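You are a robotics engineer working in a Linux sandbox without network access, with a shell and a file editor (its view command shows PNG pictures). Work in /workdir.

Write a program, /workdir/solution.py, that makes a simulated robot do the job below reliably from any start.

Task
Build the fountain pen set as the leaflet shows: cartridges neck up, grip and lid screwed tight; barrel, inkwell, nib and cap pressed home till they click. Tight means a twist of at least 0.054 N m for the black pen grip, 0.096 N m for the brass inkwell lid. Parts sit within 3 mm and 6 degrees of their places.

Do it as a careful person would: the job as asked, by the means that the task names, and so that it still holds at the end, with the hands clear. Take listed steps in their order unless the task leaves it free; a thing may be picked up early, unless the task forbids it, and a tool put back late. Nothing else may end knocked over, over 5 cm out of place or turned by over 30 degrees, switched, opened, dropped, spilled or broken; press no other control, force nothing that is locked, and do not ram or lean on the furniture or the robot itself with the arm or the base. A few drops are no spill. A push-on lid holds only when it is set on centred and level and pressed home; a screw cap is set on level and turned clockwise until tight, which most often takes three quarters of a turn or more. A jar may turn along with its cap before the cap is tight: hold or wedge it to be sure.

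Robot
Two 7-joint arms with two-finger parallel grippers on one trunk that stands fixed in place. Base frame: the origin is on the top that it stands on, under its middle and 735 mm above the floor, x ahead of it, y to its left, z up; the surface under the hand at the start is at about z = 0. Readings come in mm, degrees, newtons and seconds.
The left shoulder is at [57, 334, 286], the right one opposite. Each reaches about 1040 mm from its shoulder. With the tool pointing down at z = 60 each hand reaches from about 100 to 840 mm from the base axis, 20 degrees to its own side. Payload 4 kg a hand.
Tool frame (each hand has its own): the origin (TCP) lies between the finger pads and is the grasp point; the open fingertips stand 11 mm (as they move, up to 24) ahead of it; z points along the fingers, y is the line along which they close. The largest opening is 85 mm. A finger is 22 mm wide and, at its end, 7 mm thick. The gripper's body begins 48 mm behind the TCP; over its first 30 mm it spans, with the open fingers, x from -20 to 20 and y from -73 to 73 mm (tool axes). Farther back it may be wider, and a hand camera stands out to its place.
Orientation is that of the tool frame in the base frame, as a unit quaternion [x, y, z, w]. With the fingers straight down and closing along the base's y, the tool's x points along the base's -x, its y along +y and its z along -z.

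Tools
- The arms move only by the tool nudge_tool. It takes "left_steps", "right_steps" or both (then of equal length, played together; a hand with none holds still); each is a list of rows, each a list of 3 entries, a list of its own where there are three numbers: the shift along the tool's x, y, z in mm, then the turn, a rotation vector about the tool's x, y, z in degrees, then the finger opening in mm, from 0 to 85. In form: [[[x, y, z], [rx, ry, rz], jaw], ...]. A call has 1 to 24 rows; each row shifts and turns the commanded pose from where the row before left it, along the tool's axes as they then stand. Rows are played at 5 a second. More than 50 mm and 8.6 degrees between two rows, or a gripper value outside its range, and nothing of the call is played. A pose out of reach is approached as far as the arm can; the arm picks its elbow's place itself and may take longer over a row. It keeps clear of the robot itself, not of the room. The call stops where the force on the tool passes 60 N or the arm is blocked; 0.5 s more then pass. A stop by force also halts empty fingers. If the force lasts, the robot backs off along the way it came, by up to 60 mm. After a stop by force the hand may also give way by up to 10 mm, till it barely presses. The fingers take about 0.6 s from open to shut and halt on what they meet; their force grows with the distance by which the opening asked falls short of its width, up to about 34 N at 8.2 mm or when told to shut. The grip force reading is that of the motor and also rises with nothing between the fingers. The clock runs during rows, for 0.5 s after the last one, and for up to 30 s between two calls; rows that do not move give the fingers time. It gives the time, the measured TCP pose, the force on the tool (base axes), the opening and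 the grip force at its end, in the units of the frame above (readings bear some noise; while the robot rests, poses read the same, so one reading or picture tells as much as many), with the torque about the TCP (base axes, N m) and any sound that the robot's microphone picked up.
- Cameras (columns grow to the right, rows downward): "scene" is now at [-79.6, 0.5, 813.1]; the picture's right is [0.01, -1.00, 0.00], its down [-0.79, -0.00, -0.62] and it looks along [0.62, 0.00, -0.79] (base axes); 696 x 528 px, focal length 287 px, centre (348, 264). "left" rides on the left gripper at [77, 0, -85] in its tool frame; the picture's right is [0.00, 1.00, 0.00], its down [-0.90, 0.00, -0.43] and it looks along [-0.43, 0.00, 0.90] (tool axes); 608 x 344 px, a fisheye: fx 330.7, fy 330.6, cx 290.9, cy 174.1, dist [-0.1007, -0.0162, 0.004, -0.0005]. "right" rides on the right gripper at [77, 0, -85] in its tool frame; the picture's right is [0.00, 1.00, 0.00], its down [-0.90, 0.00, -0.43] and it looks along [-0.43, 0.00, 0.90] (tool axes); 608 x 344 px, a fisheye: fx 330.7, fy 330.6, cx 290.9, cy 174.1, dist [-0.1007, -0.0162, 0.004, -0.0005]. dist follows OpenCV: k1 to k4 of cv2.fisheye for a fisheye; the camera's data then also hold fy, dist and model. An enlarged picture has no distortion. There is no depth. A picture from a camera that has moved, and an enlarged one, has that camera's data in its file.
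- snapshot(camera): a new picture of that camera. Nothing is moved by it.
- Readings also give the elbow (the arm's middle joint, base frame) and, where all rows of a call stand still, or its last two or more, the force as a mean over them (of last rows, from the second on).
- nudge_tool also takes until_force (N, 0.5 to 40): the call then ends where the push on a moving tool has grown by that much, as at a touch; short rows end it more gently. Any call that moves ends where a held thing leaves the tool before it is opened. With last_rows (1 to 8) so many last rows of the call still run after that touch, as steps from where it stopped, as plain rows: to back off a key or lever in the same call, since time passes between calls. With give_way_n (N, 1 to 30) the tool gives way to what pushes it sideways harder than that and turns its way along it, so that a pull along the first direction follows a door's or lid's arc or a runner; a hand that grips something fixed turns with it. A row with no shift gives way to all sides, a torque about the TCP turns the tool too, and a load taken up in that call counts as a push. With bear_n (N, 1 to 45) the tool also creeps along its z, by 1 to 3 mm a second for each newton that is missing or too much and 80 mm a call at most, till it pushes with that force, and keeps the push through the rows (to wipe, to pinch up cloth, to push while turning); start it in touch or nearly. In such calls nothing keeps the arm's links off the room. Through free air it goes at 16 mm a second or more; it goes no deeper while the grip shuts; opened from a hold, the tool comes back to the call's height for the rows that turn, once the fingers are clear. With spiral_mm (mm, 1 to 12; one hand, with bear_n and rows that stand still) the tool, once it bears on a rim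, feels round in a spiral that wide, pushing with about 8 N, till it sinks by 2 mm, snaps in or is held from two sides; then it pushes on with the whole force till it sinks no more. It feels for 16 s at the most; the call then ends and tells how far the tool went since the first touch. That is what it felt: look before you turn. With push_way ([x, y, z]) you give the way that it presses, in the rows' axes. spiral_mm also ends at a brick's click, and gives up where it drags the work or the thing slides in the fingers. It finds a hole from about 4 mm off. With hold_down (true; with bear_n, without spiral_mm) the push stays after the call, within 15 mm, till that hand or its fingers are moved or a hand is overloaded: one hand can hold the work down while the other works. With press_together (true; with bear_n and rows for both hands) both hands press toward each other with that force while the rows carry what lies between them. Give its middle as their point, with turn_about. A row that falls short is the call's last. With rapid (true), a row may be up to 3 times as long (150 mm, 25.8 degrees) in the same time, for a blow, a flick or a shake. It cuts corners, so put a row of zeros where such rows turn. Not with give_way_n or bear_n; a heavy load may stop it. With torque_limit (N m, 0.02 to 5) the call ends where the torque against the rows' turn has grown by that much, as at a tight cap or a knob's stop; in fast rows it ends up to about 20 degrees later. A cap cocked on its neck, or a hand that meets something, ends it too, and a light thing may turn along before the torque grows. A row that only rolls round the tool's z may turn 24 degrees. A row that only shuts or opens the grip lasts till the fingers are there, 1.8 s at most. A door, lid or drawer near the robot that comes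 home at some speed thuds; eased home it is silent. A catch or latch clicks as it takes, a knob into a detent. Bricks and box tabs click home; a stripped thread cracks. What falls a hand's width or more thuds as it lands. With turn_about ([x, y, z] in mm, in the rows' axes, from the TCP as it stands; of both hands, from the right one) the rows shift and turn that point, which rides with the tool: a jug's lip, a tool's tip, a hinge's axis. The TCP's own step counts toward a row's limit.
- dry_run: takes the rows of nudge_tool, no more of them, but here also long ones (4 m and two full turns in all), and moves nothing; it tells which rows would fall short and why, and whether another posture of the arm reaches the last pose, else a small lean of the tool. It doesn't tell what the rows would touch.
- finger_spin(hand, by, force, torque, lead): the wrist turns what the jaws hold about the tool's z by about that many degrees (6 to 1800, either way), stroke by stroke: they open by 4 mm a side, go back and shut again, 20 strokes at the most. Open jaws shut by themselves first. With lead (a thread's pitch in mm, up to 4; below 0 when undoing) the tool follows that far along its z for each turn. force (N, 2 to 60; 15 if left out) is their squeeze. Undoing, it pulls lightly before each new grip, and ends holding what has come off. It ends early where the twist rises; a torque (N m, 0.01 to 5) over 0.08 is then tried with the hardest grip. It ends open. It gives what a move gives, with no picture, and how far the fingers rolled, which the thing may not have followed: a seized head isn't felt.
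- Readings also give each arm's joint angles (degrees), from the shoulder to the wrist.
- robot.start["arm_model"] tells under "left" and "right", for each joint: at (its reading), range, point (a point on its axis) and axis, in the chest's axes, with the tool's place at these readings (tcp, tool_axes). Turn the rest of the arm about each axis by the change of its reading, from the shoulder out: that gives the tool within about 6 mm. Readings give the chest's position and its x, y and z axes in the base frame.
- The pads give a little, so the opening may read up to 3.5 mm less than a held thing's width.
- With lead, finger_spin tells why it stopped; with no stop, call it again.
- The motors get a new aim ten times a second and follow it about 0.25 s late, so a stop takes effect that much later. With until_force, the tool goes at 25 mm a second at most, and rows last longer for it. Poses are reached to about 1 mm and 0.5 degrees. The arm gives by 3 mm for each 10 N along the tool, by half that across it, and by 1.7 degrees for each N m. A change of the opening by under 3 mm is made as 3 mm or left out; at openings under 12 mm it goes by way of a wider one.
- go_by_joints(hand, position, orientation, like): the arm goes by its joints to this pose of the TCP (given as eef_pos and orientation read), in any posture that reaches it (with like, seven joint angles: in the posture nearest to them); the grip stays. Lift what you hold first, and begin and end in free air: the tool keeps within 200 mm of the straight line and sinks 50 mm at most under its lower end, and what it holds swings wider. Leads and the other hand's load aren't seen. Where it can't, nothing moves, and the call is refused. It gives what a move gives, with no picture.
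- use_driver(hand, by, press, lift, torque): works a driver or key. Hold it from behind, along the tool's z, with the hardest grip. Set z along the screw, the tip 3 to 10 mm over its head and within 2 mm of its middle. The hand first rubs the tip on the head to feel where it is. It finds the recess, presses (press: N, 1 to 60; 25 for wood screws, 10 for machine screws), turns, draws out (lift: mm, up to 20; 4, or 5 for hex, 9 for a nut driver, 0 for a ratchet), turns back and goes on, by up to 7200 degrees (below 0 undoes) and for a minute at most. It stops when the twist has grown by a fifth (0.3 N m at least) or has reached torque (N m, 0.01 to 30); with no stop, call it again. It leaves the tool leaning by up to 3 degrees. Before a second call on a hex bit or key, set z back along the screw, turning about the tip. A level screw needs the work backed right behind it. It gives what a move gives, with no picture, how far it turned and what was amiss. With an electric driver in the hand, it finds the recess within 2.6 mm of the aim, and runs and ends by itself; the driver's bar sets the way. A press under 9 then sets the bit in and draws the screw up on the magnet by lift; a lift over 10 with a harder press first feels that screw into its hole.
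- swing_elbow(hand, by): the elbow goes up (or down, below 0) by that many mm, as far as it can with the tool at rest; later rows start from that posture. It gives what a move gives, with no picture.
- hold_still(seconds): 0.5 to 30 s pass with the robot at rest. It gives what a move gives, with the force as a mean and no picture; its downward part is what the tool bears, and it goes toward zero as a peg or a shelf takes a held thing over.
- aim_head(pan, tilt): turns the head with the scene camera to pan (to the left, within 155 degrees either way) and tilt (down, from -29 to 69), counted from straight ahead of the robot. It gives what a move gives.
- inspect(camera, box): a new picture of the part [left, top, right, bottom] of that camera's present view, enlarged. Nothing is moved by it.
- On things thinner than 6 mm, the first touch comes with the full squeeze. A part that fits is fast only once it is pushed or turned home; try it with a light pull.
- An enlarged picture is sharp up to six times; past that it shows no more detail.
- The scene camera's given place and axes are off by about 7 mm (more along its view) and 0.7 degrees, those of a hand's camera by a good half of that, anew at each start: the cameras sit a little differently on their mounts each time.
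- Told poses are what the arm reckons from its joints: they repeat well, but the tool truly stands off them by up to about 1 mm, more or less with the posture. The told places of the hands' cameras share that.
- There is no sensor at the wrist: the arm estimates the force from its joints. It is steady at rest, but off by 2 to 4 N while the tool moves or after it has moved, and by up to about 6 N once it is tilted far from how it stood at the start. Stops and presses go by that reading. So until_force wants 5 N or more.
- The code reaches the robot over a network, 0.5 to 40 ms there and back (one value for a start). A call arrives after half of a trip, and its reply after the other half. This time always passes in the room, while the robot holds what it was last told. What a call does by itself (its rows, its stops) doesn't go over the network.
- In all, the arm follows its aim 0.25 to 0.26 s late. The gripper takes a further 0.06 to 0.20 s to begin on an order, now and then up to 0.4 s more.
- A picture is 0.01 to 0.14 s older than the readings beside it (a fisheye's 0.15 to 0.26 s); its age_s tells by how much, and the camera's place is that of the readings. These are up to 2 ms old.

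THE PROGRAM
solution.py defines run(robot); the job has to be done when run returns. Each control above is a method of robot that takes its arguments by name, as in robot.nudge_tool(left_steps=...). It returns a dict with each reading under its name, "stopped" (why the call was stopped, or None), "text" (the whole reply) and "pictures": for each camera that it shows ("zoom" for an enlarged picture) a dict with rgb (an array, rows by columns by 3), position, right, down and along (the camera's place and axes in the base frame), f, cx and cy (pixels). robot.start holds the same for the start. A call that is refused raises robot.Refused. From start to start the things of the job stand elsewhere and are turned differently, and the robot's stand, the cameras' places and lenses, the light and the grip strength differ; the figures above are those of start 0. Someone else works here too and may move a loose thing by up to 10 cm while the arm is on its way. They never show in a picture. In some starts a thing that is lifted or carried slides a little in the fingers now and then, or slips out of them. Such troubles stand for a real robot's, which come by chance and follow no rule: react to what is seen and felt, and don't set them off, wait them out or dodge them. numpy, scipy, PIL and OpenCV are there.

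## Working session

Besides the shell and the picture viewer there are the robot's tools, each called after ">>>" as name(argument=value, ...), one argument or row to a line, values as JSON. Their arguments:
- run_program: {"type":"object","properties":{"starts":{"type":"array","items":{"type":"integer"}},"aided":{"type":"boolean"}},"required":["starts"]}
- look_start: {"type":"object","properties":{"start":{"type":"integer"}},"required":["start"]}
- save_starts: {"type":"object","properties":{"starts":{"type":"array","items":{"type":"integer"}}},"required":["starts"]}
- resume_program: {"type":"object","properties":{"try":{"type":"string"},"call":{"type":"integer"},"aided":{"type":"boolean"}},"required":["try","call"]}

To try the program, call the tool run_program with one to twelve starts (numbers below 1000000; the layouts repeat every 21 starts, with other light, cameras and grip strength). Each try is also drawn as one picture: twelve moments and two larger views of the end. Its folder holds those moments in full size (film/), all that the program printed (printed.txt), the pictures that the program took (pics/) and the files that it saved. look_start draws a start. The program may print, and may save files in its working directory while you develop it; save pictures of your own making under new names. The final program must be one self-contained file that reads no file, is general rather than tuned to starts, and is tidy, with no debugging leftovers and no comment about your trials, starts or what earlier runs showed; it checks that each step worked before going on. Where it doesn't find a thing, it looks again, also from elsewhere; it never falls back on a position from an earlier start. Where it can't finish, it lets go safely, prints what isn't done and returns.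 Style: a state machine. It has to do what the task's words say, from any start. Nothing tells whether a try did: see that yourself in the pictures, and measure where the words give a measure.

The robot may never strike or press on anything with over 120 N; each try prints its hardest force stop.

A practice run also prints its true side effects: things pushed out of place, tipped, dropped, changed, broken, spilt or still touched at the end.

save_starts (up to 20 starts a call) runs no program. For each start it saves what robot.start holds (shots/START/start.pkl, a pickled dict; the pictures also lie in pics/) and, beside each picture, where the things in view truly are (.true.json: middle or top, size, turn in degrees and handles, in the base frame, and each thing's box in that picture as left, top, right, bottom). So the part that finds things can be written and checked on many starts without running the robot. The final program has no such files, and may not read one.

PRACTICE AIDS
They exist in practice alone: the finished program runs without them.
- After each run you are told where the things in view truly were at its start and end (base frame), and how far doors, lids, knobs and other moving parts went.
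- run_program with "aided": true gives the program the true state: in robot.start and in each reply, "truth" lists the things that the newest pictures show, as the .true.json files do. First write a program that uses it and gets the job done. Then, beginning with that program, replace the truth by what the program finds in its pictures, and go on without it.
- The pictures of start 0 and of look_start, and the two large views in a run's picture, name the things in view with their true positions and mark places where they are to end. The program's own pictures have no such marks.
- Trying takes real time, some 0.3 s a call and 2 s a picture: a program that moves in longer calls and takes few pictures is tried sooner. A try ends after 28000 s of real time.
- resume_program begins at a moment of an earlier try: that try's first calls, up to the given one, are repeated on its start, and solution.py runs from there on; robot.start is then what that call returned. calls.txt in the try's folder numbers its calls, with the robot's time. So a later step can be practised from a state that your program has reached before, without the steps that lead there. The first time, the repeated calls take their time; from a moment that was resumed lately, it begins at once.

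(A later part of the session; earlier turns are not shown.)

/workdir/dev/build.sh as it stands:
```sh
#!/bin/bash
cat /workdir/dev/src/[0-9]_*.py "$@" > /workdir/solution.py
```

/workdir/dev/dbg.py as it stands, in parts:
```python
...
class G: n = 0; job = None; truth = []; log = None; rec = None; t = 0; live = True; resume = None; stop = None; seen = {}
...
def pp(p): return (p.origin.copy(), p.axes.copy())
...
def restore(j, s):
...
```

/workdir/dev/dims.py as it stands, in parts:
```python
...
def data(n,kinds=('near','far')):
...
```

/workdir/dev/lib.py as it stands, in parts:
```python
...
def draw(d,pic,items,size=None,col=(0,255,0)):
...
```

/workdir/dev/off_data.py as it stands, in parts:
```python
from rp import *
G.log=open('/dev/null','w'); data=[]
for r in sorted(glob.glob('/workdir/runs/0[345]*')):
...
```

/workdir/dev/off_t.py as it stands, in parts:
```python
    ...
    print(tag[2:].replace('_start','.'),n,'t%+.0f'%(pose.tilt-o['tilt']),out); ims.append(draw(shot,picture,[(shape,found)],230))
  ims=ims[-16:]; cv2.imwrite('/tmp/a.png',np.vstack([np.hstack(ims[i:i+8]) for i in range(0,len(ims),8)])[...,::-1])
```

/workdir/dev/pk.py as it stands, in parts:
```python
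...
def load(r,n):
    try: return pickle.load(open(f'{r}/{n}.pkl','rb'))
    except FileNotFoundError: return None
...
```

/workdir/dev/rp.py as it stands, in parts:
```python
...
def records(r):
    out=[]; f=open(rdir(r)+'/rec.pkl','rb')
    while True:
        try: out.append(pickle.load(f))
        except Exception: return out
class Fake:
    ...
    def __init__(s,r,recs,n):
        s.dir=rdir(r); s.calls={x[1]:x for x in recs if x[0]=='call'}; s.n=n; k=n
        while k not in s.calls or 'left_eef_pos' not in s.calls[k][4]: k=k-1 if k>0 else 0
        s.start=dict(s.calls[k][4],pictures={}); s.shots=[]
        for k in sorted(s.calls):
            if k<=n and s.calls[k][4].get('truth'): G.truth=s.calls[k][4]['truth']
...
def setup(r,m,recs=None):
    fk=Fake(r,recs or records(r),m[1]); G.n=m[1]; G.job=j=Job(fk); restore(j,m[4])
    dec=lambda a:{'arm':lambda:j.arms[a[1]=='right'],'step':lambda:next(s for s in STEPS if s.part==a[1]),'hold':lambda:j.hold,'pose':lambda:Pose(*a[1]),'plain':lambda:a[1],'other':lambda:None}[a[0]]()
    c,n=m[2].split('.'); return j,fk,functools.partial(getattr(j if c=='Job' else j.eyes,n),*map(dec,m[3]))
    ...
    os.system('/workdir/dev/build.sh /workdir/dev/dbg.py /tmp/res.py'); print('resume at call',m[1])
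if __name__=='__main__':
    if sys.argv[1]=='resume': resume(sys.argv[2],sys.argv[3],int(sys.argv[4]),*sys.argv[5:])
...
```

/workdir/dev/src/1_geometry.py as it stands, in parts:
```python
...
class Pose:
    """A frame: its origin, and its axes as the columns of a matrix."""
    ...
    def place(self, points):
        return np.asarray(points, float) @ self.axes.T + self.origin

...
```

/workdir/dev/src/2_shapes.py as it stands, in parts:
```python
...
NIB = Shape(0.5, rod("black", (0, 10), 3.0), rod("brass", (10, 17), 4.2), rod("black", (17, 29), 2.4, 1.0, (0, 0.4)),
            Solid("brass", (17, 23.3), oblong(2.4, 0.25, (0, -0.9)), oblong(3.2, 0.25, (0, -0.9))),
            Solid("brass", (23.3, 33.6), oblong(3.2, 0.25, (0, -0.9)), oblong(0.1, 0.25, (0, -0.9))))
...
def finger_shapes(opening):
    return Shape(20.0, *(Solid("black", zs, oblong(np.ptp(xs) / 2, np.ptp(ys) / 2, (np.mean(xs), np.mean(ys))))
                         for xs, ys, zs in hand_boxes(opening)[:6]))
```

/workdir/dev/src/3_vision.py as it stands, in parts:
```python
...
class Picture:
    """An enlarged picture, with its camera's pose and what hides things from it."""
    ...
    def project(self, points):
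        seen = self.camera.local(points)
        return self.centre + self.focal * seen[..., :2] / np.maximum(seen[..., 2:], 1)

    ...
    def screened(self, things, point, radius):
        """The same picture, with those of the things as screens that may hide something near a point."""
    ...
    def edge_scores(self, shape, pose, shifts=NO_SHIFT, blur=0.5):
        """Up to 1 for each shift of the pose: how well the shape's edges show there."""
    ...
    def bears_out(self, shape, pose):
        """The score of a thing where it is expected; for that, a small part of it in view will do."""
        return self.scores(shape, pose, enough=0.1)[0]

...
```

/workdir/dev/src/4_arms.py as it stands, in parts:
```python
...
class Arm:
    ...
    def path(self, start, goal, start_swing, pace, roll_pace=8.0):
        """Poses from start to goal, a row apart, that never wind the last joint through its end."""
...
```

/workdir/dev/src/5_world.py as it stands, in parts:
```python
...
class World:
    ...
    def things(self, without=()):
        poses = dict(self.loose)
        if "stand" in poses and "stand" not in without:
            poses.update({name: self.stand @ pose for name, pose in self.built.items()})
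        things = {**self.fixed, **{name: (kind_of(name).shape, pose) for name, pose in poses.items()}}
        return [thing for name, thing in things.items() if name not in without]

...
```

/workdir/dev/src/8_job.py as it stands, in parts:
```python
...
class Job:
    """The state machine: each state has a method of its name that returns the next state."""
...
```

```bash
cd /workdir/dev && for k in "keep nib" "seated nib" "in_hand nib"; do echo $k $(grep -h "$k" ../runs/0{37,38,41,44}*/log.txt | awk '{print $5}' | sort); done; cat > nib_data.py <<'EOF'
from rp import *
G.log=open('/dev/null','w'); data=[]
for r in sorted(glob.glob('/workdir/runs/0[345]*')):
    if not os.path.exists(r+'/rec.pkl') or int(os.path.basename(r)[:3])<37: continue
    R=records(r)
    for m in [x for x in R if x[0]=='mark' and x[2] in('Eyes.sight','Eyes.seated') and x[4]['steps'][0]=='nib']:
        j,fk,f=setup(r,m,R); arm=f.args[0]; got=[]
        o=Picture.scores
        def spy(s,shape,pose,*a,**k):
            v=o(s,shape,pose,*a,**k)
            if shape is NIB and len(v)==1: got.append((s,pose))
            return v
        Picture.scores=spy
        try: f()
        except Exception as e: pass
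        Picture.scores=o
        if got:
            s,pose=got[-1]; data.append((os.path.basename(r),m[1],m[2],fk.shots[-1],pp(s.camera),pp(arm.tool),arm.width,j.eyes.tones[arm.name],pp(pose),m[4]))
pickle.dump(data,open('/workdir/dev/nibs.pkl','wb')); print(len(data))
EOF
python nib_data.py; cat > nib_t.py <<'EOF'
from rp import *
G.log=open('/dev/null','w')
def cases():
    for tag,n,what,shot,cam,tool,w,tone,pose,st in pickle.load(open('/workdir/dev/nibs.pkl','rb')):
        j=Job(type('R',(),{'start':{'pictures':{}}})); restore(j,st); pose=Pose(*pose)
        yield tag[2:].replace('_start','.')+what[5:8],shot,Picture(shot,Pose(*cam),tone,[(finger_shapes(w),Pose(*tool))]).screened(j.world.things(['nib']),pose.origin,60),pose
if __name__=='__main__':
    ims=[]
    for tag,shot,pic,pose in list(cases())[-16:]:
        P=pic.project(pose.place(NIB.corners)); c=(P.min(0)+P.max(0))/2; h=np.ptp(P,axis=0).max()*.6+5
        raw=cv2.warpAffine(shot['rgb'],np.array([[1,0,h-c[0]],[0,1,h-c[1]]])*115/h,(230,230),flags=cv2.INTER_CUBIC)
        cv2.putText(raw,'%s %.2f e%.2f'%(tag,pic.bears_out(NIB,pose),pic.edge_scores(NIB,pose)[0]),(3,14),0,.5,(0,255,0))
        ims.append(np.vstack([raw,draw(shot,pic,[(NIB,pose)],230)]))
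    cv2.imwrite('/tmp/a.png',np.vstack([np.hstack(ims[i:i+8]) for i in range(0,len(ims),8)])[...,::-1])
EOF
python nib_t.py
```

```text
keep nib 0.31 0.32 0.32 0.32 0.32 0.33 0.39 0.40 0.40 0.40 0.40 0.40 0.41 0.43 0.43 0.44 0.44 0.45 0.45 0.45 0.46 0.46 0.46 0.46 0.46 0.47 0.47 0.47 0.49 0.53 0.54 0.55 0.56 0.57 0.57 0.58 0.58 0.60 0.60 0.60 0.61 0.62 0.62 0.62 0.62 0.63 0.63 0.63 0.63 0.63 0.65 0.66 0.67 0.70
seated nib 0.06 0.06 0.13 0.16 0.20 0.42 0.52 0.53 0.54 0.55 0.57 0.61 0.61 0.62 0.62 0.64 0.64 0.64 0.64 0.64 0.64 0.64 0.66 0.66
in_hand nib 0.39 0.40 0.44 0.47 0.51 0.52 0.53 0.53 0.53 0.54 0.54 0.54 0.55 0.55 0.55 0.56 0.56 0.56 0.57 0.57 0.59
45
```

View /tmp/a.png

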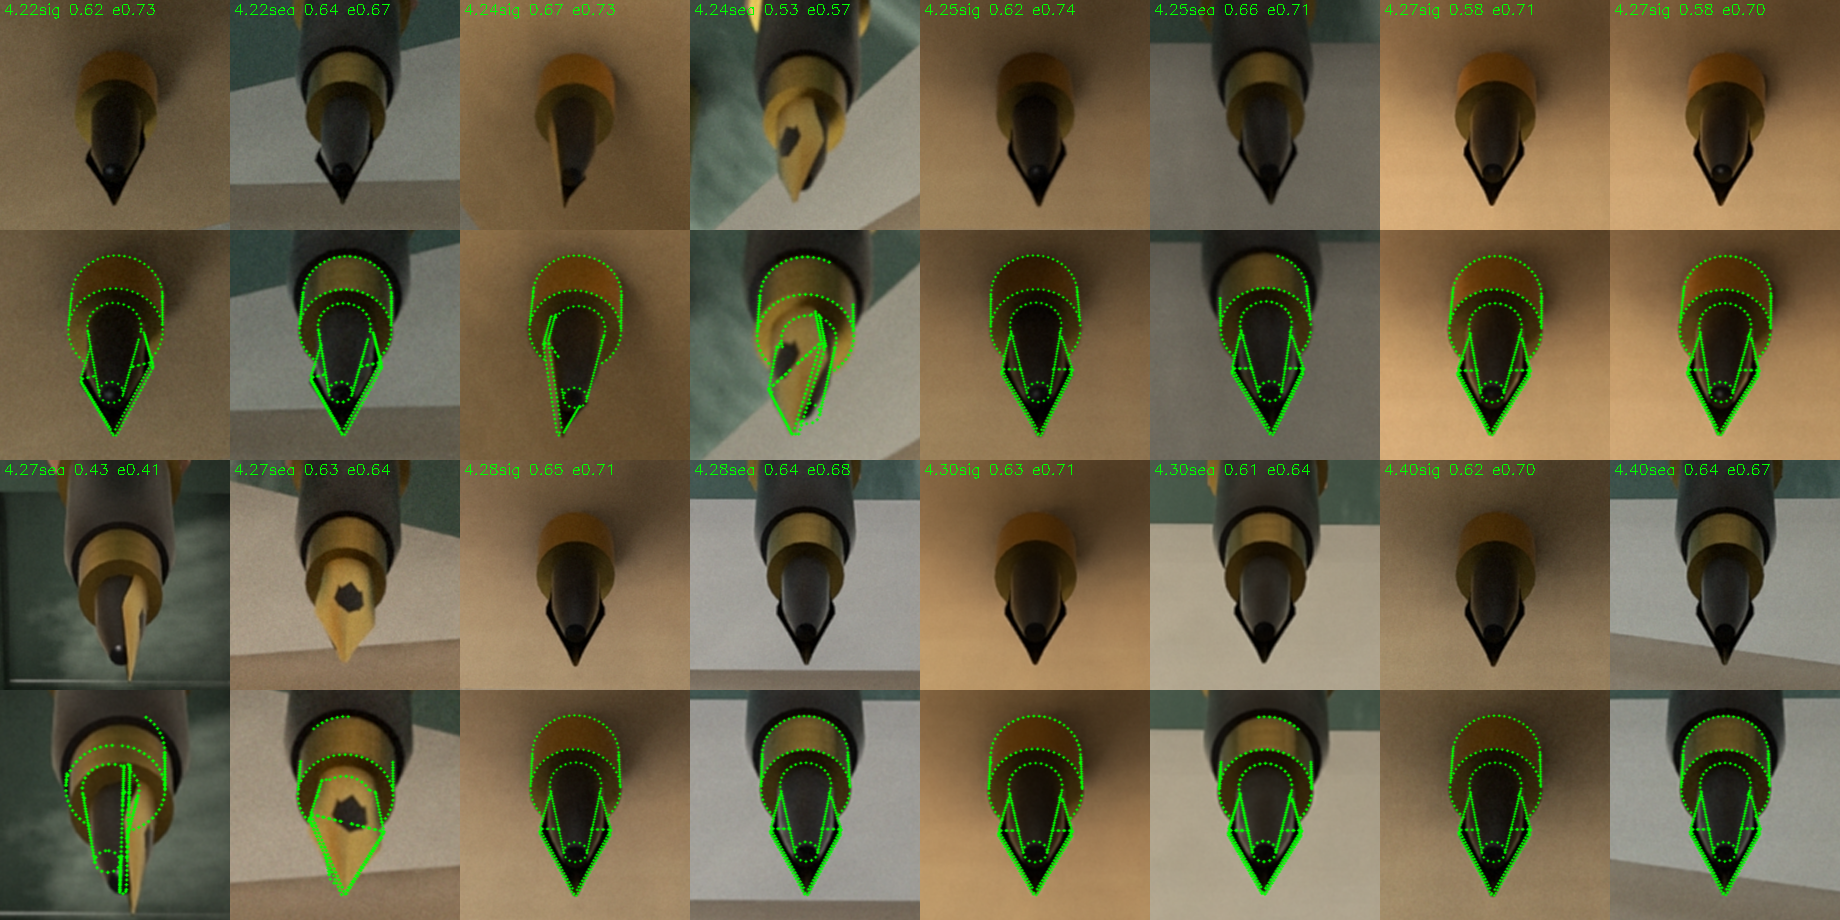

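```bash
cd /workdir/dev; wc -l src/*.py; cat src/1_*.py src/2_*.py src/3_*.py
```

```text
   129 src/1_geometry.py
   209 src/2_shapes.py
   244 src/3_vision.py
   118 src/4_arms.py
   158 src/5_world.py
   379 src/6_eyes.py
   332 src/7_plans.py
   523 src/8_job.py
  2092 total
"""Builds the fountain pen set in the order of its leaflet.

Lengths are in mm, angles in degrees, forces in N and twists in N m.
"""
import copy
import enum
import functools
import itertools
from dataclasses import dataclass, replace

import cv2
import numpy as np
from scipy.optimize import least_squares
from scipy.spatial.transform import Rotation

# ---------------------------------------------------------------- geometry

X, Y, Z = np.eye(3)


def vec(*values):
    return np.array(values, float)


def unit(v):
    return v / np.linalg.norm(v, axis=-1, keepdims=True)


def wrap(angle, period=360.0):
    return (angle + period / 2) % period - period / 2


def rot(rotvec):
    return Rotation.from_rotvec(rotvec, degrees=True).as_matrix()


def rotvec_of(axes):
    return Rotation.from_matrix(axes).as_rotvec(degrees=True)


def bearing(v):
    return float(np.degrees(np.arctan2(v[1], v[0])))


def level(angle):
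    """The level unit vector of a bearing."""
    return rot(angle * Z)[:, 0]


def turn_between(a, b):
    """The rotation vector of the shortest turn from direction a to direction b."""
    normal = np.cross(a, b)
    size = np.linalg.norm(normal)
    return normal * np.degrees(np.arctan2(size, a @ b)) / max(size, 1e-9)


class Pose:
    """A frame: its origin, and its axes as the columns of a matrix."""

    def __init__(self, origin=(0, 0, 0), axes=np.eye(3)):
        self.origin, self.axes = np.array(origin, float), np.array(axes, float)

    def __matmul__(self, other):
        return Pose(self.place(other.origin), self.axes @ other.axes)

    def place(self, points):
        return np.asarray(points, float) @ self.axes.T + self.origin

    def local(self, points):
        return (np.asarray(points, float) - self.origin) @ self.axes

    def inverse(self):
        return Pose(-self.origin @ self.axes, self.axes.T)

    def spun(self, angle):
        """The same frame, turned about its own z."""
        return Pose(self.origin, self.axes @ rot(angle * Z))

    def shifted(self, by):
        return Pose(self.origin + by, self.axes)

    def at_height(self, z):
        return self.shifted((z - self.origin[2]) * Z)

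    def turned(self, rotvec, about=None):
        about = self.origin if about is None else about
        return Pose(about + rot(rotvec) @ (self.origin - about), rot(rotvec) @ self.axes)

    @property
    def yaw(self):
        return bearing(self.axes[:, 0])

    @property
    def tilt(self):
        return float(np.degrees(np.arccos(np.clip(self.axes[2, 2], -1, 1))))


def apart(a, b):
    """The distance and the angle between two poses."""
    return np.linalg.norm(a.origin - b.origin), np.linalg.norm(rotvec_of(a.axes.T @ b.axes))


def near(a, b, distance, angle):
    return bool(np.all(np.less(apart(a, b), (distance, angle))))


def upright(origin, yaw=0.0):
    return Pose(origin, rot(yaw * Z))


def lying(origin, toward):
    """A frame with its z level along a bearing and its x straight down."""
    return Pose(origin, np.column_stack([-Z, np.cross(level(toward), -Z), level(toward)]))


def pointing_down(origin, heading, lean=(0, 0, 0)):
    """A tool pose with its camera toward a heading, leant by a rotation vector."""
    return Pose(origin, rot(lean) @ rot(heading * Z) @ np.diag([1.0, -1.0, -1.0]))


def heading_and_lean(tool):
    lean = turn_between(-Z, tool.axes[:, 2])
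    return bearing(rot(-lean) @ tool.axes[:, 0]), lean


class Setback(Exception):
    """A step didn't work out and has to be taken up again."""


# ------------------------------------------------------------------ shapes

BOARD_TOP = 9.0


class Solid:
    """A convex body between two outlines, given counter-clockwise, at two heights."""

    def __init__(self, material, heights, foot, top=None):
        self.material, self.smooth = material, len(foot) > 8
        self.foot, self.top = (np.column_stack([outline, np.full(len(foot), z)])
                               for outline, z in zip((foot, foot if top is None else top), heights))
        self.sides = unit(np.cross(np.roll(self.foot, -1, 0) - self.foot, self.top - self.foot))
        self.normals = np.vstack([self.sides, -Z, Z])
        self.offsets = np.r_[(self.sides * self.foot).sum(1), -heights[0], heights[1]]

    @property
    def corners(self):
        return np.vstack([self.foot, self.top])

    def hides(self, points, eye):
        depth = self.offsets - 0.1 - points @ self.normals.T
        rate = (eye - points) @ self.normals.T + 1e-9
        enter = np.where(rate < 0, depth / rate, 0).max(1)
        leave = np.where(rate > 0, depth / rate, 1).min(1)
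        return enter < leave

    def edges(self, eye, spacing):
        """Points on the rims and on those sides that show as lines, with the lines' directions."""
        facing = ((eye - self.foot) * self.sides).sum(1) > 0
        shown = facing != np.roll(facing, 1) if self.smooth else facing | np.roll(facing, 1)
        starts = np.vstack([self.foot, self.top, self.foot[shown]])
        spans = np.vstack([np.roll(self.foot, -1, 0), np.roll(self.top, -1, 0), self.top[shown]]) - starts
        ends = np.r_[0, np.cumsum(np.linalg.norm(spans, axis=1))]
        line, share = np.divmod(np.interp(np.arange(spacing / 2, ends[-1], spacing), ends, np.arange(len(ends))), 1)
        line = line.astype(int)
        return starts[line] + share[:, None] * spans[line], unit(spans[line])

    def skin(self, spacing):
        """Points spread over the whole surface."""
        count = len(self.foot)
        around = np.r_[0, np.cumsum(np.linalg.norm(np.roll(self.foot, -1, 0) - self.foot, axis=1))]
        along = np.arange(spacing / 2, around[-1], spacing)
        foot, top = (np.column_stack([np.interp(along, around, ring[np.arange(count + 1) % count, k]) for k in range(3)])
                     for ring in (self.foot, self.top))
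        levels = round((top[0, 2] - foot[0, 2]) / spacing + 0.3)
        points = [foot + (k + 0.5) / levels * (top - foot) for k in range(levels)]
        for ring in (self.foot, self.top):
            low, high = ring.min(0), ring.max(0)
            cells = np.maximum(np.round((high - low) / spacing), 1)
            grid = low + (np.indices(cells.astype(int)).reshape(3, -1).T + 0.5) * (high - low) / cells
            points.append(grid[(grid @ self.normals.T < self.offsets + 1e-6).all(1)])
        return np.vstack(points)


def circle(radius, at=(0, 0), corners=36, first=0.0):
    angles = np.radians(first + np.arange(corners) * 360 / corners)
    return radius * np.column_stack([np.cos(angles), np.sin(angles)]) + at


def hexagon(flats):
    return circle(flats / np.sqrt(3), corners=6, first=30)


def oblong(half_x, half_y, at=(0, 0)):
    return vec((1, 1), (-1, 1), (-1, -1), (1, -1)) * (half_x, half_y) + at


def rod(material, heights, radius, top_radius=None, at=(0, 0)):
    return Solid(material, heights, circle(radius, at), circle(top_radius or radius, at))


def mouth(height, outline, material="hole"):
    """The opening of a hole, as a thin patch on the face that it is sunk in."""
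    return Solid(material, (height - 0.15, height + 0.15), outline)


class Shape:
    """A thing made of solids, with its foot at z = 0; `grain` is the spacing of its sample points."""

    def __init__(self, grain, *solids):
        self.grain, self.solids = grain, solids
        self.corners = np.vstack([solid.corners for solid in solids])
        self.length = float(np.round(self.corners[:, 2].max()))
        self.span = np.ptp(self.corners, axis=0).max()
        skins = [solid.skin(2 * grain) for solid in solids]
        self.skin = np.vstack(skins)
        self.materials = np.repeat([solid.material for solid in solids], [len(skin) for skin in skins])

    def hides(self, points, eye):
        middle = self.length / 2 * Z
        rays = unit(eye - points)
        near = np.linalg.norm(np.cross(middle - points, rays), axis=1) < np.linalg.norm(self.corners - middle, axis=1).max()
        hidden = np.zeros(len(points), bool)
        if near.any():
            hidden[near] = np.any([solid.hides(points[near], eye) for solid in self.solids], 0)
        return hidden

    def edges(self, eye):
        points, directions = map(np.vstack, zip(*(solid.edges(eye, self.grain) for solid in self.solids)))
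        shown = ~self.hides(points, eye)
        return points[shown], directions[shown]


class Group:
    """Shapes that keep their poses to one another."""

    def __init__(self, members):
        self.members = list(members)
        self.corners = np.vstack([pose.place(shape.corners) for shape, pose in self.members])
        self.length, self.span = self.corners[:, 2].max(), np.ptp(self.corners, axis=0).max()
        self.skin = np.vstack([pose.place(shape.skin) for shape, pose in self.members])
        self.materials = np.concatenate([shape.materials for shape, _ in self.members])

    def hides(self, points, eye):
        return np.any([shape.hides(pose.local(points), pose.local(eye)) for shape, pose in self.members], 0)

    def edges(self, eye):
        lines = [(pose, *shape.edges(pose.local(eye))) for shape, pose in self.members]
        points = np.vstack([pose.place(points) for pose, points, _ in lines])
        shown = ~self.hides(points, eye)
        return points[shown], np.vstack([directions @ pose.axes.T for pose, _, directions in lines])[shown]


class Rims:
    """The edges of a shape that run across its axis; they alone tell where it is along that axis."""

    def __init__(self, shape):
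        self.shape, self.length = shape, shape.length

    def edges(self, eye):
        points, directions = self.shape.edges(eye)
        across = np.abs(directions[:, 2]) < 0.1
        return points[across], directions[across]


class Wire:
    """Lines that always show and black spots between them, each with its mirror image in y."""

    length = 0.0

    def __init__(self, lines, spots):
        ends = np.vstack([vec(*lines), vec(*lines) * (1, -1, 1)])
        self.points = np.vstack([np.linspace(a, b, 12) for a, b in ends])
        self.directions = np.repeat(unit(ends[:, 1] - ends[:, 0]), 12, 0)
        self.skin = np.vstack([spots, vec(*spots) * (1, -1, 1)])
        self.materials = np.full(len(self.skin), "hole")

    def hides(self, points, eye):
        return np.zeros(len(points), bool)

    def edges(self, eye):
        return self.points, self.directions


BARREL = Shape(1.2, Solid("peach", (0, 70), hexagon(15)), mouth(70, circle(5.5)))
CARTRIDGE = Shape(0.8, rod("blue", (0, 63.5), 3.68), rod("pale", (63.5, 69), 3.68, 2.3), rod("pale", (69, 73), 2.3))
GRIP = Shape(0.7, mouth(0, circle(3.9)), rod("black", (0, 6.9), 4.95), rod("brass", (6.9, 12), 7.2),
             rod("black", (12, 31), 5.8), rod("black", (31, 35), 5.8, 5.1), mouth(35, circle(3.3)))
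NIB = Shape(0.5, rod("black", (0, 10), 3.0), rod("brass", (10, 17), 4.2), rod("black", (17, 29), 2.4, 1.0, (0, 0.4)),
            Solid("brass", (17, 23.3), oblong(2.4, 0.25, (0, -0.9)), oblong(3.2, 0.25, (0, -0.9))),
            Solid("brass", (23.3, 33.6), oblong(3.2, 0.25, (0, -0.9)), oblong(0.1, 0.25, (0, -0.9))))
CAP = Shape(1.0, mouth(0, circle(6.6)), rod("brass", (1, 4.9), 8.25), rod("peach", (0, 52.1), 8.1),
            rod("peach", (52.1, 53.6), 8.1, 6.6))
CLIP = Shape(0.6, Solid("dull brass", (14.5, 48), oblong(0.45, 1.6, (9.7, 0))))
INKWELL = Shape(1.5, Solid("blue", (0, 31), oblong(21, 21)), rod("brass", (31, 40), 13), mouth(40, circle(8.9)))
LID_MOUTH = Shape(1.2, mouth(0, circle(13.5), "brass"))
LID = Shape(1.2, *LID_MOUTH.solids, rod("brass", (0, 11.1), 16), rod("brass", (11.1, 13), 15.1, 0.1))
STAND = Shape(2.0, Solid("green", (0, 21), oblong(92, 42)), mouth(21, oblong(22, 22, (-58, 0)), "green"),
              rod("brass", (21, 24), 16), rod("brass", (24, 48), 12), mouth(48, hexagon(15.3)),
              *(rod("brass", (21, 42), 6, at=(58, y)) for y in (-17.8, 17.8)),
              *(mouth(42, circle(4.2, (58, y))) for y in (-17.8, 17.8)))
BOARD = Shape(8.0, Solid("cream", (-BOARD_TOP, 0), oblong(380, 150)))
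PEN_RACK = Shape(2.5, Solid("wood", (0, 14), oblong(80, 20)), mouth(14, circle(6)))
CARTRIDGE_RACK = Shape(2.5, Solid("wood", (0, 14), oblong(70, 20)))
PEG = Shape(1.0, rod("wood", (0, 11.5), 5.1))
LEAFLET = Shape(8.0, Solid("cream", (0, 265), oblong(210, 96), oblong(210, 1)))

OPEN_HAND = Wire(lines=[((9.4, 43.65, 9.82), (9.4, 48.65, 9.82)), ((7, 42.65, 11), (-7, 42.65, 11)),
                        ((-10.9, 42.65, 6), (-10.9, 42.65, -24)), ((-10.9, 42.95, -26.3), (-10.9, 44.95, -26.3)),
                        ((10.9, 44.65, -26.3), (10.9, 47.15, -26.3)), ((10.9, 44.23, 6), (10.9, 44.23, -22)),
                        ((10.9, 49.32, 7), (10.9, 49.32, -12)), ((10.68, 8.4, -48.76), (10.68, 14.7, -48.76)),
                        ((10.68, 1.56, -50.45), (10.68, 7.04, -48.97)), ((10.68, 15.26, -49.3), (10.68, 15.26, -51.3))],
                 spots=[(x, 42.65, z) for x in (-8, 0, 8) for z in (-22, -8, 7)])


def fingertip(opening):
    """How far the fingertips stand ahead of the TCP."""
    return float(np.interp(opening, [0, 20, 32, 40, 50, 60, 72, 85], [24.2, 24.1, 23.4, 22.5, 21, 18.8, 15.5, 11]))


def hand_boxes(opening):
    """The hand as boxes in the tool frame, each as its spans in x, y and z; the fingers come first."""
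    inner, tip = opening / 2, fingertip(opening)
    finger = [((-11, 11), (inner, inner + 6.7), (tip - 37.4, tip)),
              ((-7.5, 7.5), (inner + 6.7, inner + 13), (-20, tip - 6)),
              ((-14, 14), (inner + 5, inner + 34), (-40, tip - 42))]
    mirrored = [(xs, (-ys[1], -ys[0]), zs) for xs, ys, zs in finger]
    return finger + mirrored + [
        ((-20, 20), (-74, 74), (-80, -44)), ((-20, 20), (-42, 42), (-140, -80)), ((-30, 30), (-31, 31), (-140, -80)),
        ((-38, 38), (-20, 20), (-140, -80)), ((-55, -30), (-15, 15), (-120, -84)), ((37, 99), (-14, 14), (-122, -83)),
        ((-47, 80), (-47, 47), (-200, -140))]


def finger_shapes(opening):
    return Shape(20.0, *(Solid("black", zs, oblong(np.ptp(xs) / 2, np.ptp(ys) / 2, (np.mean(xs), np.mean(ys))))
                         for xs, ys, zs in hand_boxes(opening)[:6]))


# ------------------------------------------------------------------ vision

# A material's logarithmic brightness, redness and blueness, against the board's.
TONES = {
    "cream": ((-0.5, 0.5), (-0.06, 0.02), (-0.03, 0.12)),
    "wood": ((-0.8, 0.2), (0.12, 0.21), (-0.38, -0.18)),
    "peach": ((-1.0, 0.3), (0.24, 0.45), (-0.32, -0.05)),
    "brass": ((-1.5, 0.6), (0.05, 0.38), (-1.6, -0.45)),
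    "dull brass": ((-2.5, 0.6), (0.05, 0.26), (-1.6, -0.28)),
    "blue": ((-1.8, 0.0), (-0.6, 0.2), (0.25, 1.3)),
    "green": ((-1.4, 0.3), (-0.45, -0.09), (-0.1, 0.12)),
    "black": ((-3.5, -1.0), (-0.08, 0.18), (-0.25, 0.15)),
    "hole": ((-4.0, -0.9), (-2.0, 2.0), (-2.0, 2.0)),
    "pale": ((-0.5, 0.4), (-0.1, 0.02), (0.09, 0.25)),
}
TONE_SLACK = vec(0.3, 0.04, 0.08)
EDGE_WEIGHTS = vec(1.0, 3.0, 1.5)
UNSURE = 0.4  # the score of a thing that is hidden
SEEN = 0.5    # the least score of a thing that shows
NO_SHIFT = np.zeros((1, 3))


def tones_of(rgb):
    red, green, blue = np.moveaxis(np.log(rgb.astype(np.float32) + 6), -1, 0)
    return np.stack([green, red - green, blue - green], -1)


def sample(image, pixels):
    flat = pixels.reshape(-1, pixels.shape[-2], 2).astype(np.float32)
    return cv2.remap(image, flat, None, cv2.INTER_LINEAR).reshape(pixels.shape[:-1] + image.shape[2:])


def thinned(rows, count):
    return rows[np.linspace(0, len(rows) - 1, min(count, len(rows))).astype(int)]


class Picture:
    """An enlarged picture, with its camera's pose and what hides things from it."""

    def __init__(self, shot, camera, board_tone=(0, 0, 0), screens=()):
        self.camera, self.screens = camera, list(screens)
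        self.focal, self.centre = shot["f"], vec(shot["cx"], shot["cy"]) - 0.5
        self.size = vec(*shot["rgb"].shape[1::-1])
        self.tones = cv2.GaussianBlur(tones_of(shot["rgb"]), (0, 0), 0.8) - np.float32(board_tone)
        self.maps = {}

    def project(self, points):
        seen = self.camera.local(points)
        return self.centre + self.focal * seen[..., :2] / np.maximum(seen[..., 2:], 1)

    def lift(self, pixel, height):
        """The point at a given height that shows at a pixel."""
        ray = self.camera.axes @ np.r_[(pixel - self.centre) / self.focal, 1]
        return self.camera.origin + ray * (height - self.camera.origin[2]) / ray[2]

    def scale(self, point):
        """Pixels for each mm."""
        return self.focal / self.camera.local(point)[2]

    def inset(self, point):
        """How far inside the picture's border a point shows, in pixels."""
        pixel = self.project(point)
        return min(*pixel, *(self.size - pixel))

    def screened(self, things, point, radius):
        """The same picture, with those of the things as screens that may hide something near a point."""
        picture = copy.copy(self)
        picture.screens = list(self.screens)
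        for shape, pose in things:
            pixels = (self.project(pose.place(shape.corners)) - self.project(point)) / self.scale(point)
            if shape is not BOARD and np.all(pixels.min(0) < radius) and np.all(pixels.max(0) > -radius):
                picture.screens.append((shape, pose))
        return picture

    def shows(self, points):
        pixels = self.project(points)
        shown = ((pixels > 2) & (pixels < self.size - 3)).all(-1)
        for shape, pose in self.screens:
            shown &= ~shape.hides(pose.local(points), pose.local(self.camera.origin))
        return shown

    def likeness(self, material):
        """From 0 to 1 for each pixel: how well its colour goes with a material."""
        if material not in self.maps:
            low, high = np.float32(TONES[material]).T
            beyond = np.maximum(np.maximum(low - self.tones, self.tones - high), 0) / np.float32(TONE_SLACK)
            self.maps[material] = np.exp(-(beyond ** 2).sum(-1))
        return self.maps[material]

    def patches(self, material, things, near):
        """The area and middle pixel of each patch of a material where no known thing shows in that colour."""
        scale = self.scale(near)
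        mask = (cv2.GaussianBlur(self.likeness(material), (0, 0), scale) > 0.5).astype(np.uint8)
        for shape, pose in [*self.screens, *things]:
            for solid in shape.solids:
                if solid.material in (material, "hole") or shape is LEAFLET:
                    hull = cv2.convexHull(np.clip(self.project(pose.place(solid.corners)), -9999, 9999).astype(np.int32))
                    cv2.fillConvexPoly(mask, hull, 0)
                    cv2.polylines(mask, [hull], True, 0, round(5 * scale) + 1)
        _, _, stats, middles = cv2.connectedComponentsWithStats(mask)
        return [(area, middle) for area, middle in zip(stats[1:, cv2.CC_STAT_AREA] / scale ** 2, middles[1:]) if area > 15]

    def tone_at(self, points):
        return np.median(sample(self.tones, self.project(points[self.shows(points)])), 0)

    def lines(self, blur):
        """For each pixel, the doubled angle of the edge there as a vector up to 1 long."""
        blur = round(max(blur, 0.8), 1)
        if blur not in self.maps:
            soft = cv2.GaussianBlur(self.tones * np.float32(EDGE_WEIGHTS), (0, 0), blur)
            down, right = (blur * slope for slope in np.gradient(soft, axis=(0, 1)))
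            power = (right ** 2 + down ** 2).sum(-1, keepdims=True) + 0.06 ** 2
            self.maps[blur] = np.stack([(right ** 2 - down ** 2).sum(-1), 2 * (right * down).sum(-1)], -1) / power
        return self.maps[blur]

    def outline(self, shape, pose):
        """The shape's edge points that show, in its own frame, and the edges' normals in the picture."""
        points, directions = shape.edges(pose.local(self.camera.origin))
        shown = self.shows(pose.place(points))
        points, directions = points[shown], directions[shown]
        along = unit(self.project(pose.place(points + 0.1 * directions)) - self.project(pose.place(points)) + 1e-9)
        return points, along[:, ::-1] * (1, -1)

    def edge_scores(self, shape, pose, shifts=NO_SHIFT, blur=0.5):
        """Up to 1 for each shift of the pose: how well the shape's edges show there."""
        points, normals = (thinned(rows, max(80000 // len(shifts), 150)) for rows in self.outline(shape, pose))
        if len(points) < 10:
            return np.zeros(len(shifts))
        doubled = np.column_stack([normals[:, 0] ** 2 - normals[:, 1] ** 2, 2 * normals.prod(1)])
        found = sample(self.lines(blur * self.scale(pose.origin)), self.project(pose.place(points) + shifts[:, None]))
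        return (found * doubled).sum(-1).mean(1)

    def contrast(self, shape, pose):
        """How much the colour changes across most of the shape's edges."""
        points, normals = self.outline(shape, pose)
        if len(points) < 10:
            return 0.0
        pixels, step = self.project(pose.place(points)), 0.5 * self.scale(pose.origin) * normals
        change = sample(self.tones, pixels + step) - sample(self.tones, pixels - step)
        return np.median(np.linalg.norm(change * EDGE_WEIGHTS, axis=-1))

    def scores(self, shape, pose, shifts=NO_SHIFT, blur=0.5, enough=0.7):
        """Up to 1 for each shift of the pose: how well the shape's edges and colours show there.

        The score tends to UNSURE if less than the share `enough` of the shape is in view.
        """
        skin, materials = (thinned(rows, max(160000 // len(shifts), 300)) for rows in (shape.skin, shape.materials))
        facing = ~shape.hides(skin, pose.local(self.camera.origin))
        shown = facing & self.shows(pose.place(skin))
        if shown.sum() < 5:
            return np.zeros(len(shifts))
        colours, weights = [], []
        for material in sorted(set(materials[shown])):
            spots = pose.place(skin[shown & (materials == material)])
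            colours.append(sample(self.likeness(material), self.project(spots + shifts[:, None])).mean(1))
            weights.append(np.sqrt(len(spots)))
        both = (self.edge_scores(shape, pose, shifts, blur) + np.average(colours, 0, weights)) / 2
        return UNSURE + min(1.0, shown.sum() / facing.sum() / enough) * (both - UNSURE)

    def bears_out(self, shape, pose):
        """The score of a thing where it is expected; for that, a small part of it in view will do."""
        return self.scores(shape, pose, enough=0.1)[0]

    def crossings(self, pixels, normals, reach):
        """For each pixel, the offset along its normal to the clearest edge near it, and that edge's weight."""
        steps = np.linspace(-reach - 1, reach + 1, int(4 * reach) + 5)
        rows = sample(self.tones, pixels[:, None] + steps[:, None] * normals[:, None]) * EDGE_WEIGHTS
        slope = np.linalg.norm(rows[:, 2:] - rows[:, :-2], axis=-1)
        steps = steps[1:-1]
        peaks = (slope[:, 1:-1] >= slope[:, :-2]) & (slope[:, 1:-1] > slope[:, 2:])
        merit = peaks * slope[:, 1:-1] / (slope[:, 1:-1] + 0.1) * np.exp(-(steps[1:-1] / reach) ** 2)
        best = merit.argmax(1)
        before, at, after = (slope[np.arange(len(best)), best + k] for k in range(3))
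        between = (before - after) / (2 * np.minimum(before - 2 * at + after, -1e-6))
        return steps[best + 1] + np.clip(between, -1, 1) * (steps[1] - steps[0]), merit.max(1)

    def gauge(self, shape, pose, reach, about):
        """Pairs the shape's edges with the picture's; returns a function that tells how badly another pose fits these."""
        points, normals = self.outline(shape, pose)
        if len(points) < 20:
            return lambda other: np.zeros(0)
        pixels, reach = self.project(pose.place(points)), max(reach * self.scale(about), 1.5)
        offsets, weights = self.crossings(pixels, normals, reach)

        def misfit(other):
            gaps = (((self.project(other.place(points)) - pixels) * normals).sum(1) - offsets) / (0.25 * reach)
            return np.sign(gaps) * np.sqrt(weights * np.log1p(gaps ** 2) * 60 / len(gaps))

        return misfit


class Views:
    """Pictures from different sides that are judged together."""

    def __init__(self, pictures):
        self.pictures = list(pictures)

    def scores(self, *arguments):
        return np.mean([picture.scores(*arguments) for picture in self.pictures], 0)

    def gauge(self, *arguments):
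        misfits = [picture.gauge(*arguments) for picture in self.pictures]
        return lambda other: np.concatenate([misfit(other) for misfit in misfits])


def line(reach, step, direction):
    return np.arange(-(reach // step), reach // step + 1)[:, None] * step * direction


def disc(reach, step, plane=(X, Y)):
    shifts = (line(reach, step, plane[0])[:, None] + line(reach, step, plane[1])).reshape(-1, 3)
    return shifts[np.linalg.norm(shifts, axis=1) <= reach]


def ball(reach, step):
    shifts = (disc(reach, step)[:, None] + line(reach, step, Z)).reshape(-1, 3)
    return shifts[np.linalg.norm(shifts, axis=1) <= reach]


def search(picture, shape, poses, shifts):
    """The best of the poses, each tried at all the shifts, and its score."""
    blur = 0.6 * np.linalg.norm(np.diff(shifts, axis=0), axis=1).min()
    tried = [(picture.scores(shape, pose, shifts, blur), pose) for pose in poses]
    scores, pose = max(tried, key=lambda entry: entry[0].max())
    return pose.shifted(shifts[scores.argmax()]), scores.max()


def refine(picture, shape, start, give, frame=np.eye(3), reaches=(2.0, 1.2, 0.7, 0.5), about=None):
    """Fits the shape's edges to the picture's.

    `give` tells how far the pose may leave its start: along the frame's three axes, then round them.
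    """
    about = start.place(shape.length / 2 * Z) if about is None else about

    def moved(change):
        return start.turned(frame @ (change[3:] * give[3:]), about).shifted(frame @ (change[:3] * give[:3]))

    change = np.zeros(6)
    for reach in reaches:
        misfit = picture.gauge(shape, moved(change), reach, about)
        change = least_squares(lambda trial: np.r_[misfit(moved(trial)), trial], change, method="lm", max_nfev=60).x
    return moved(change)
```

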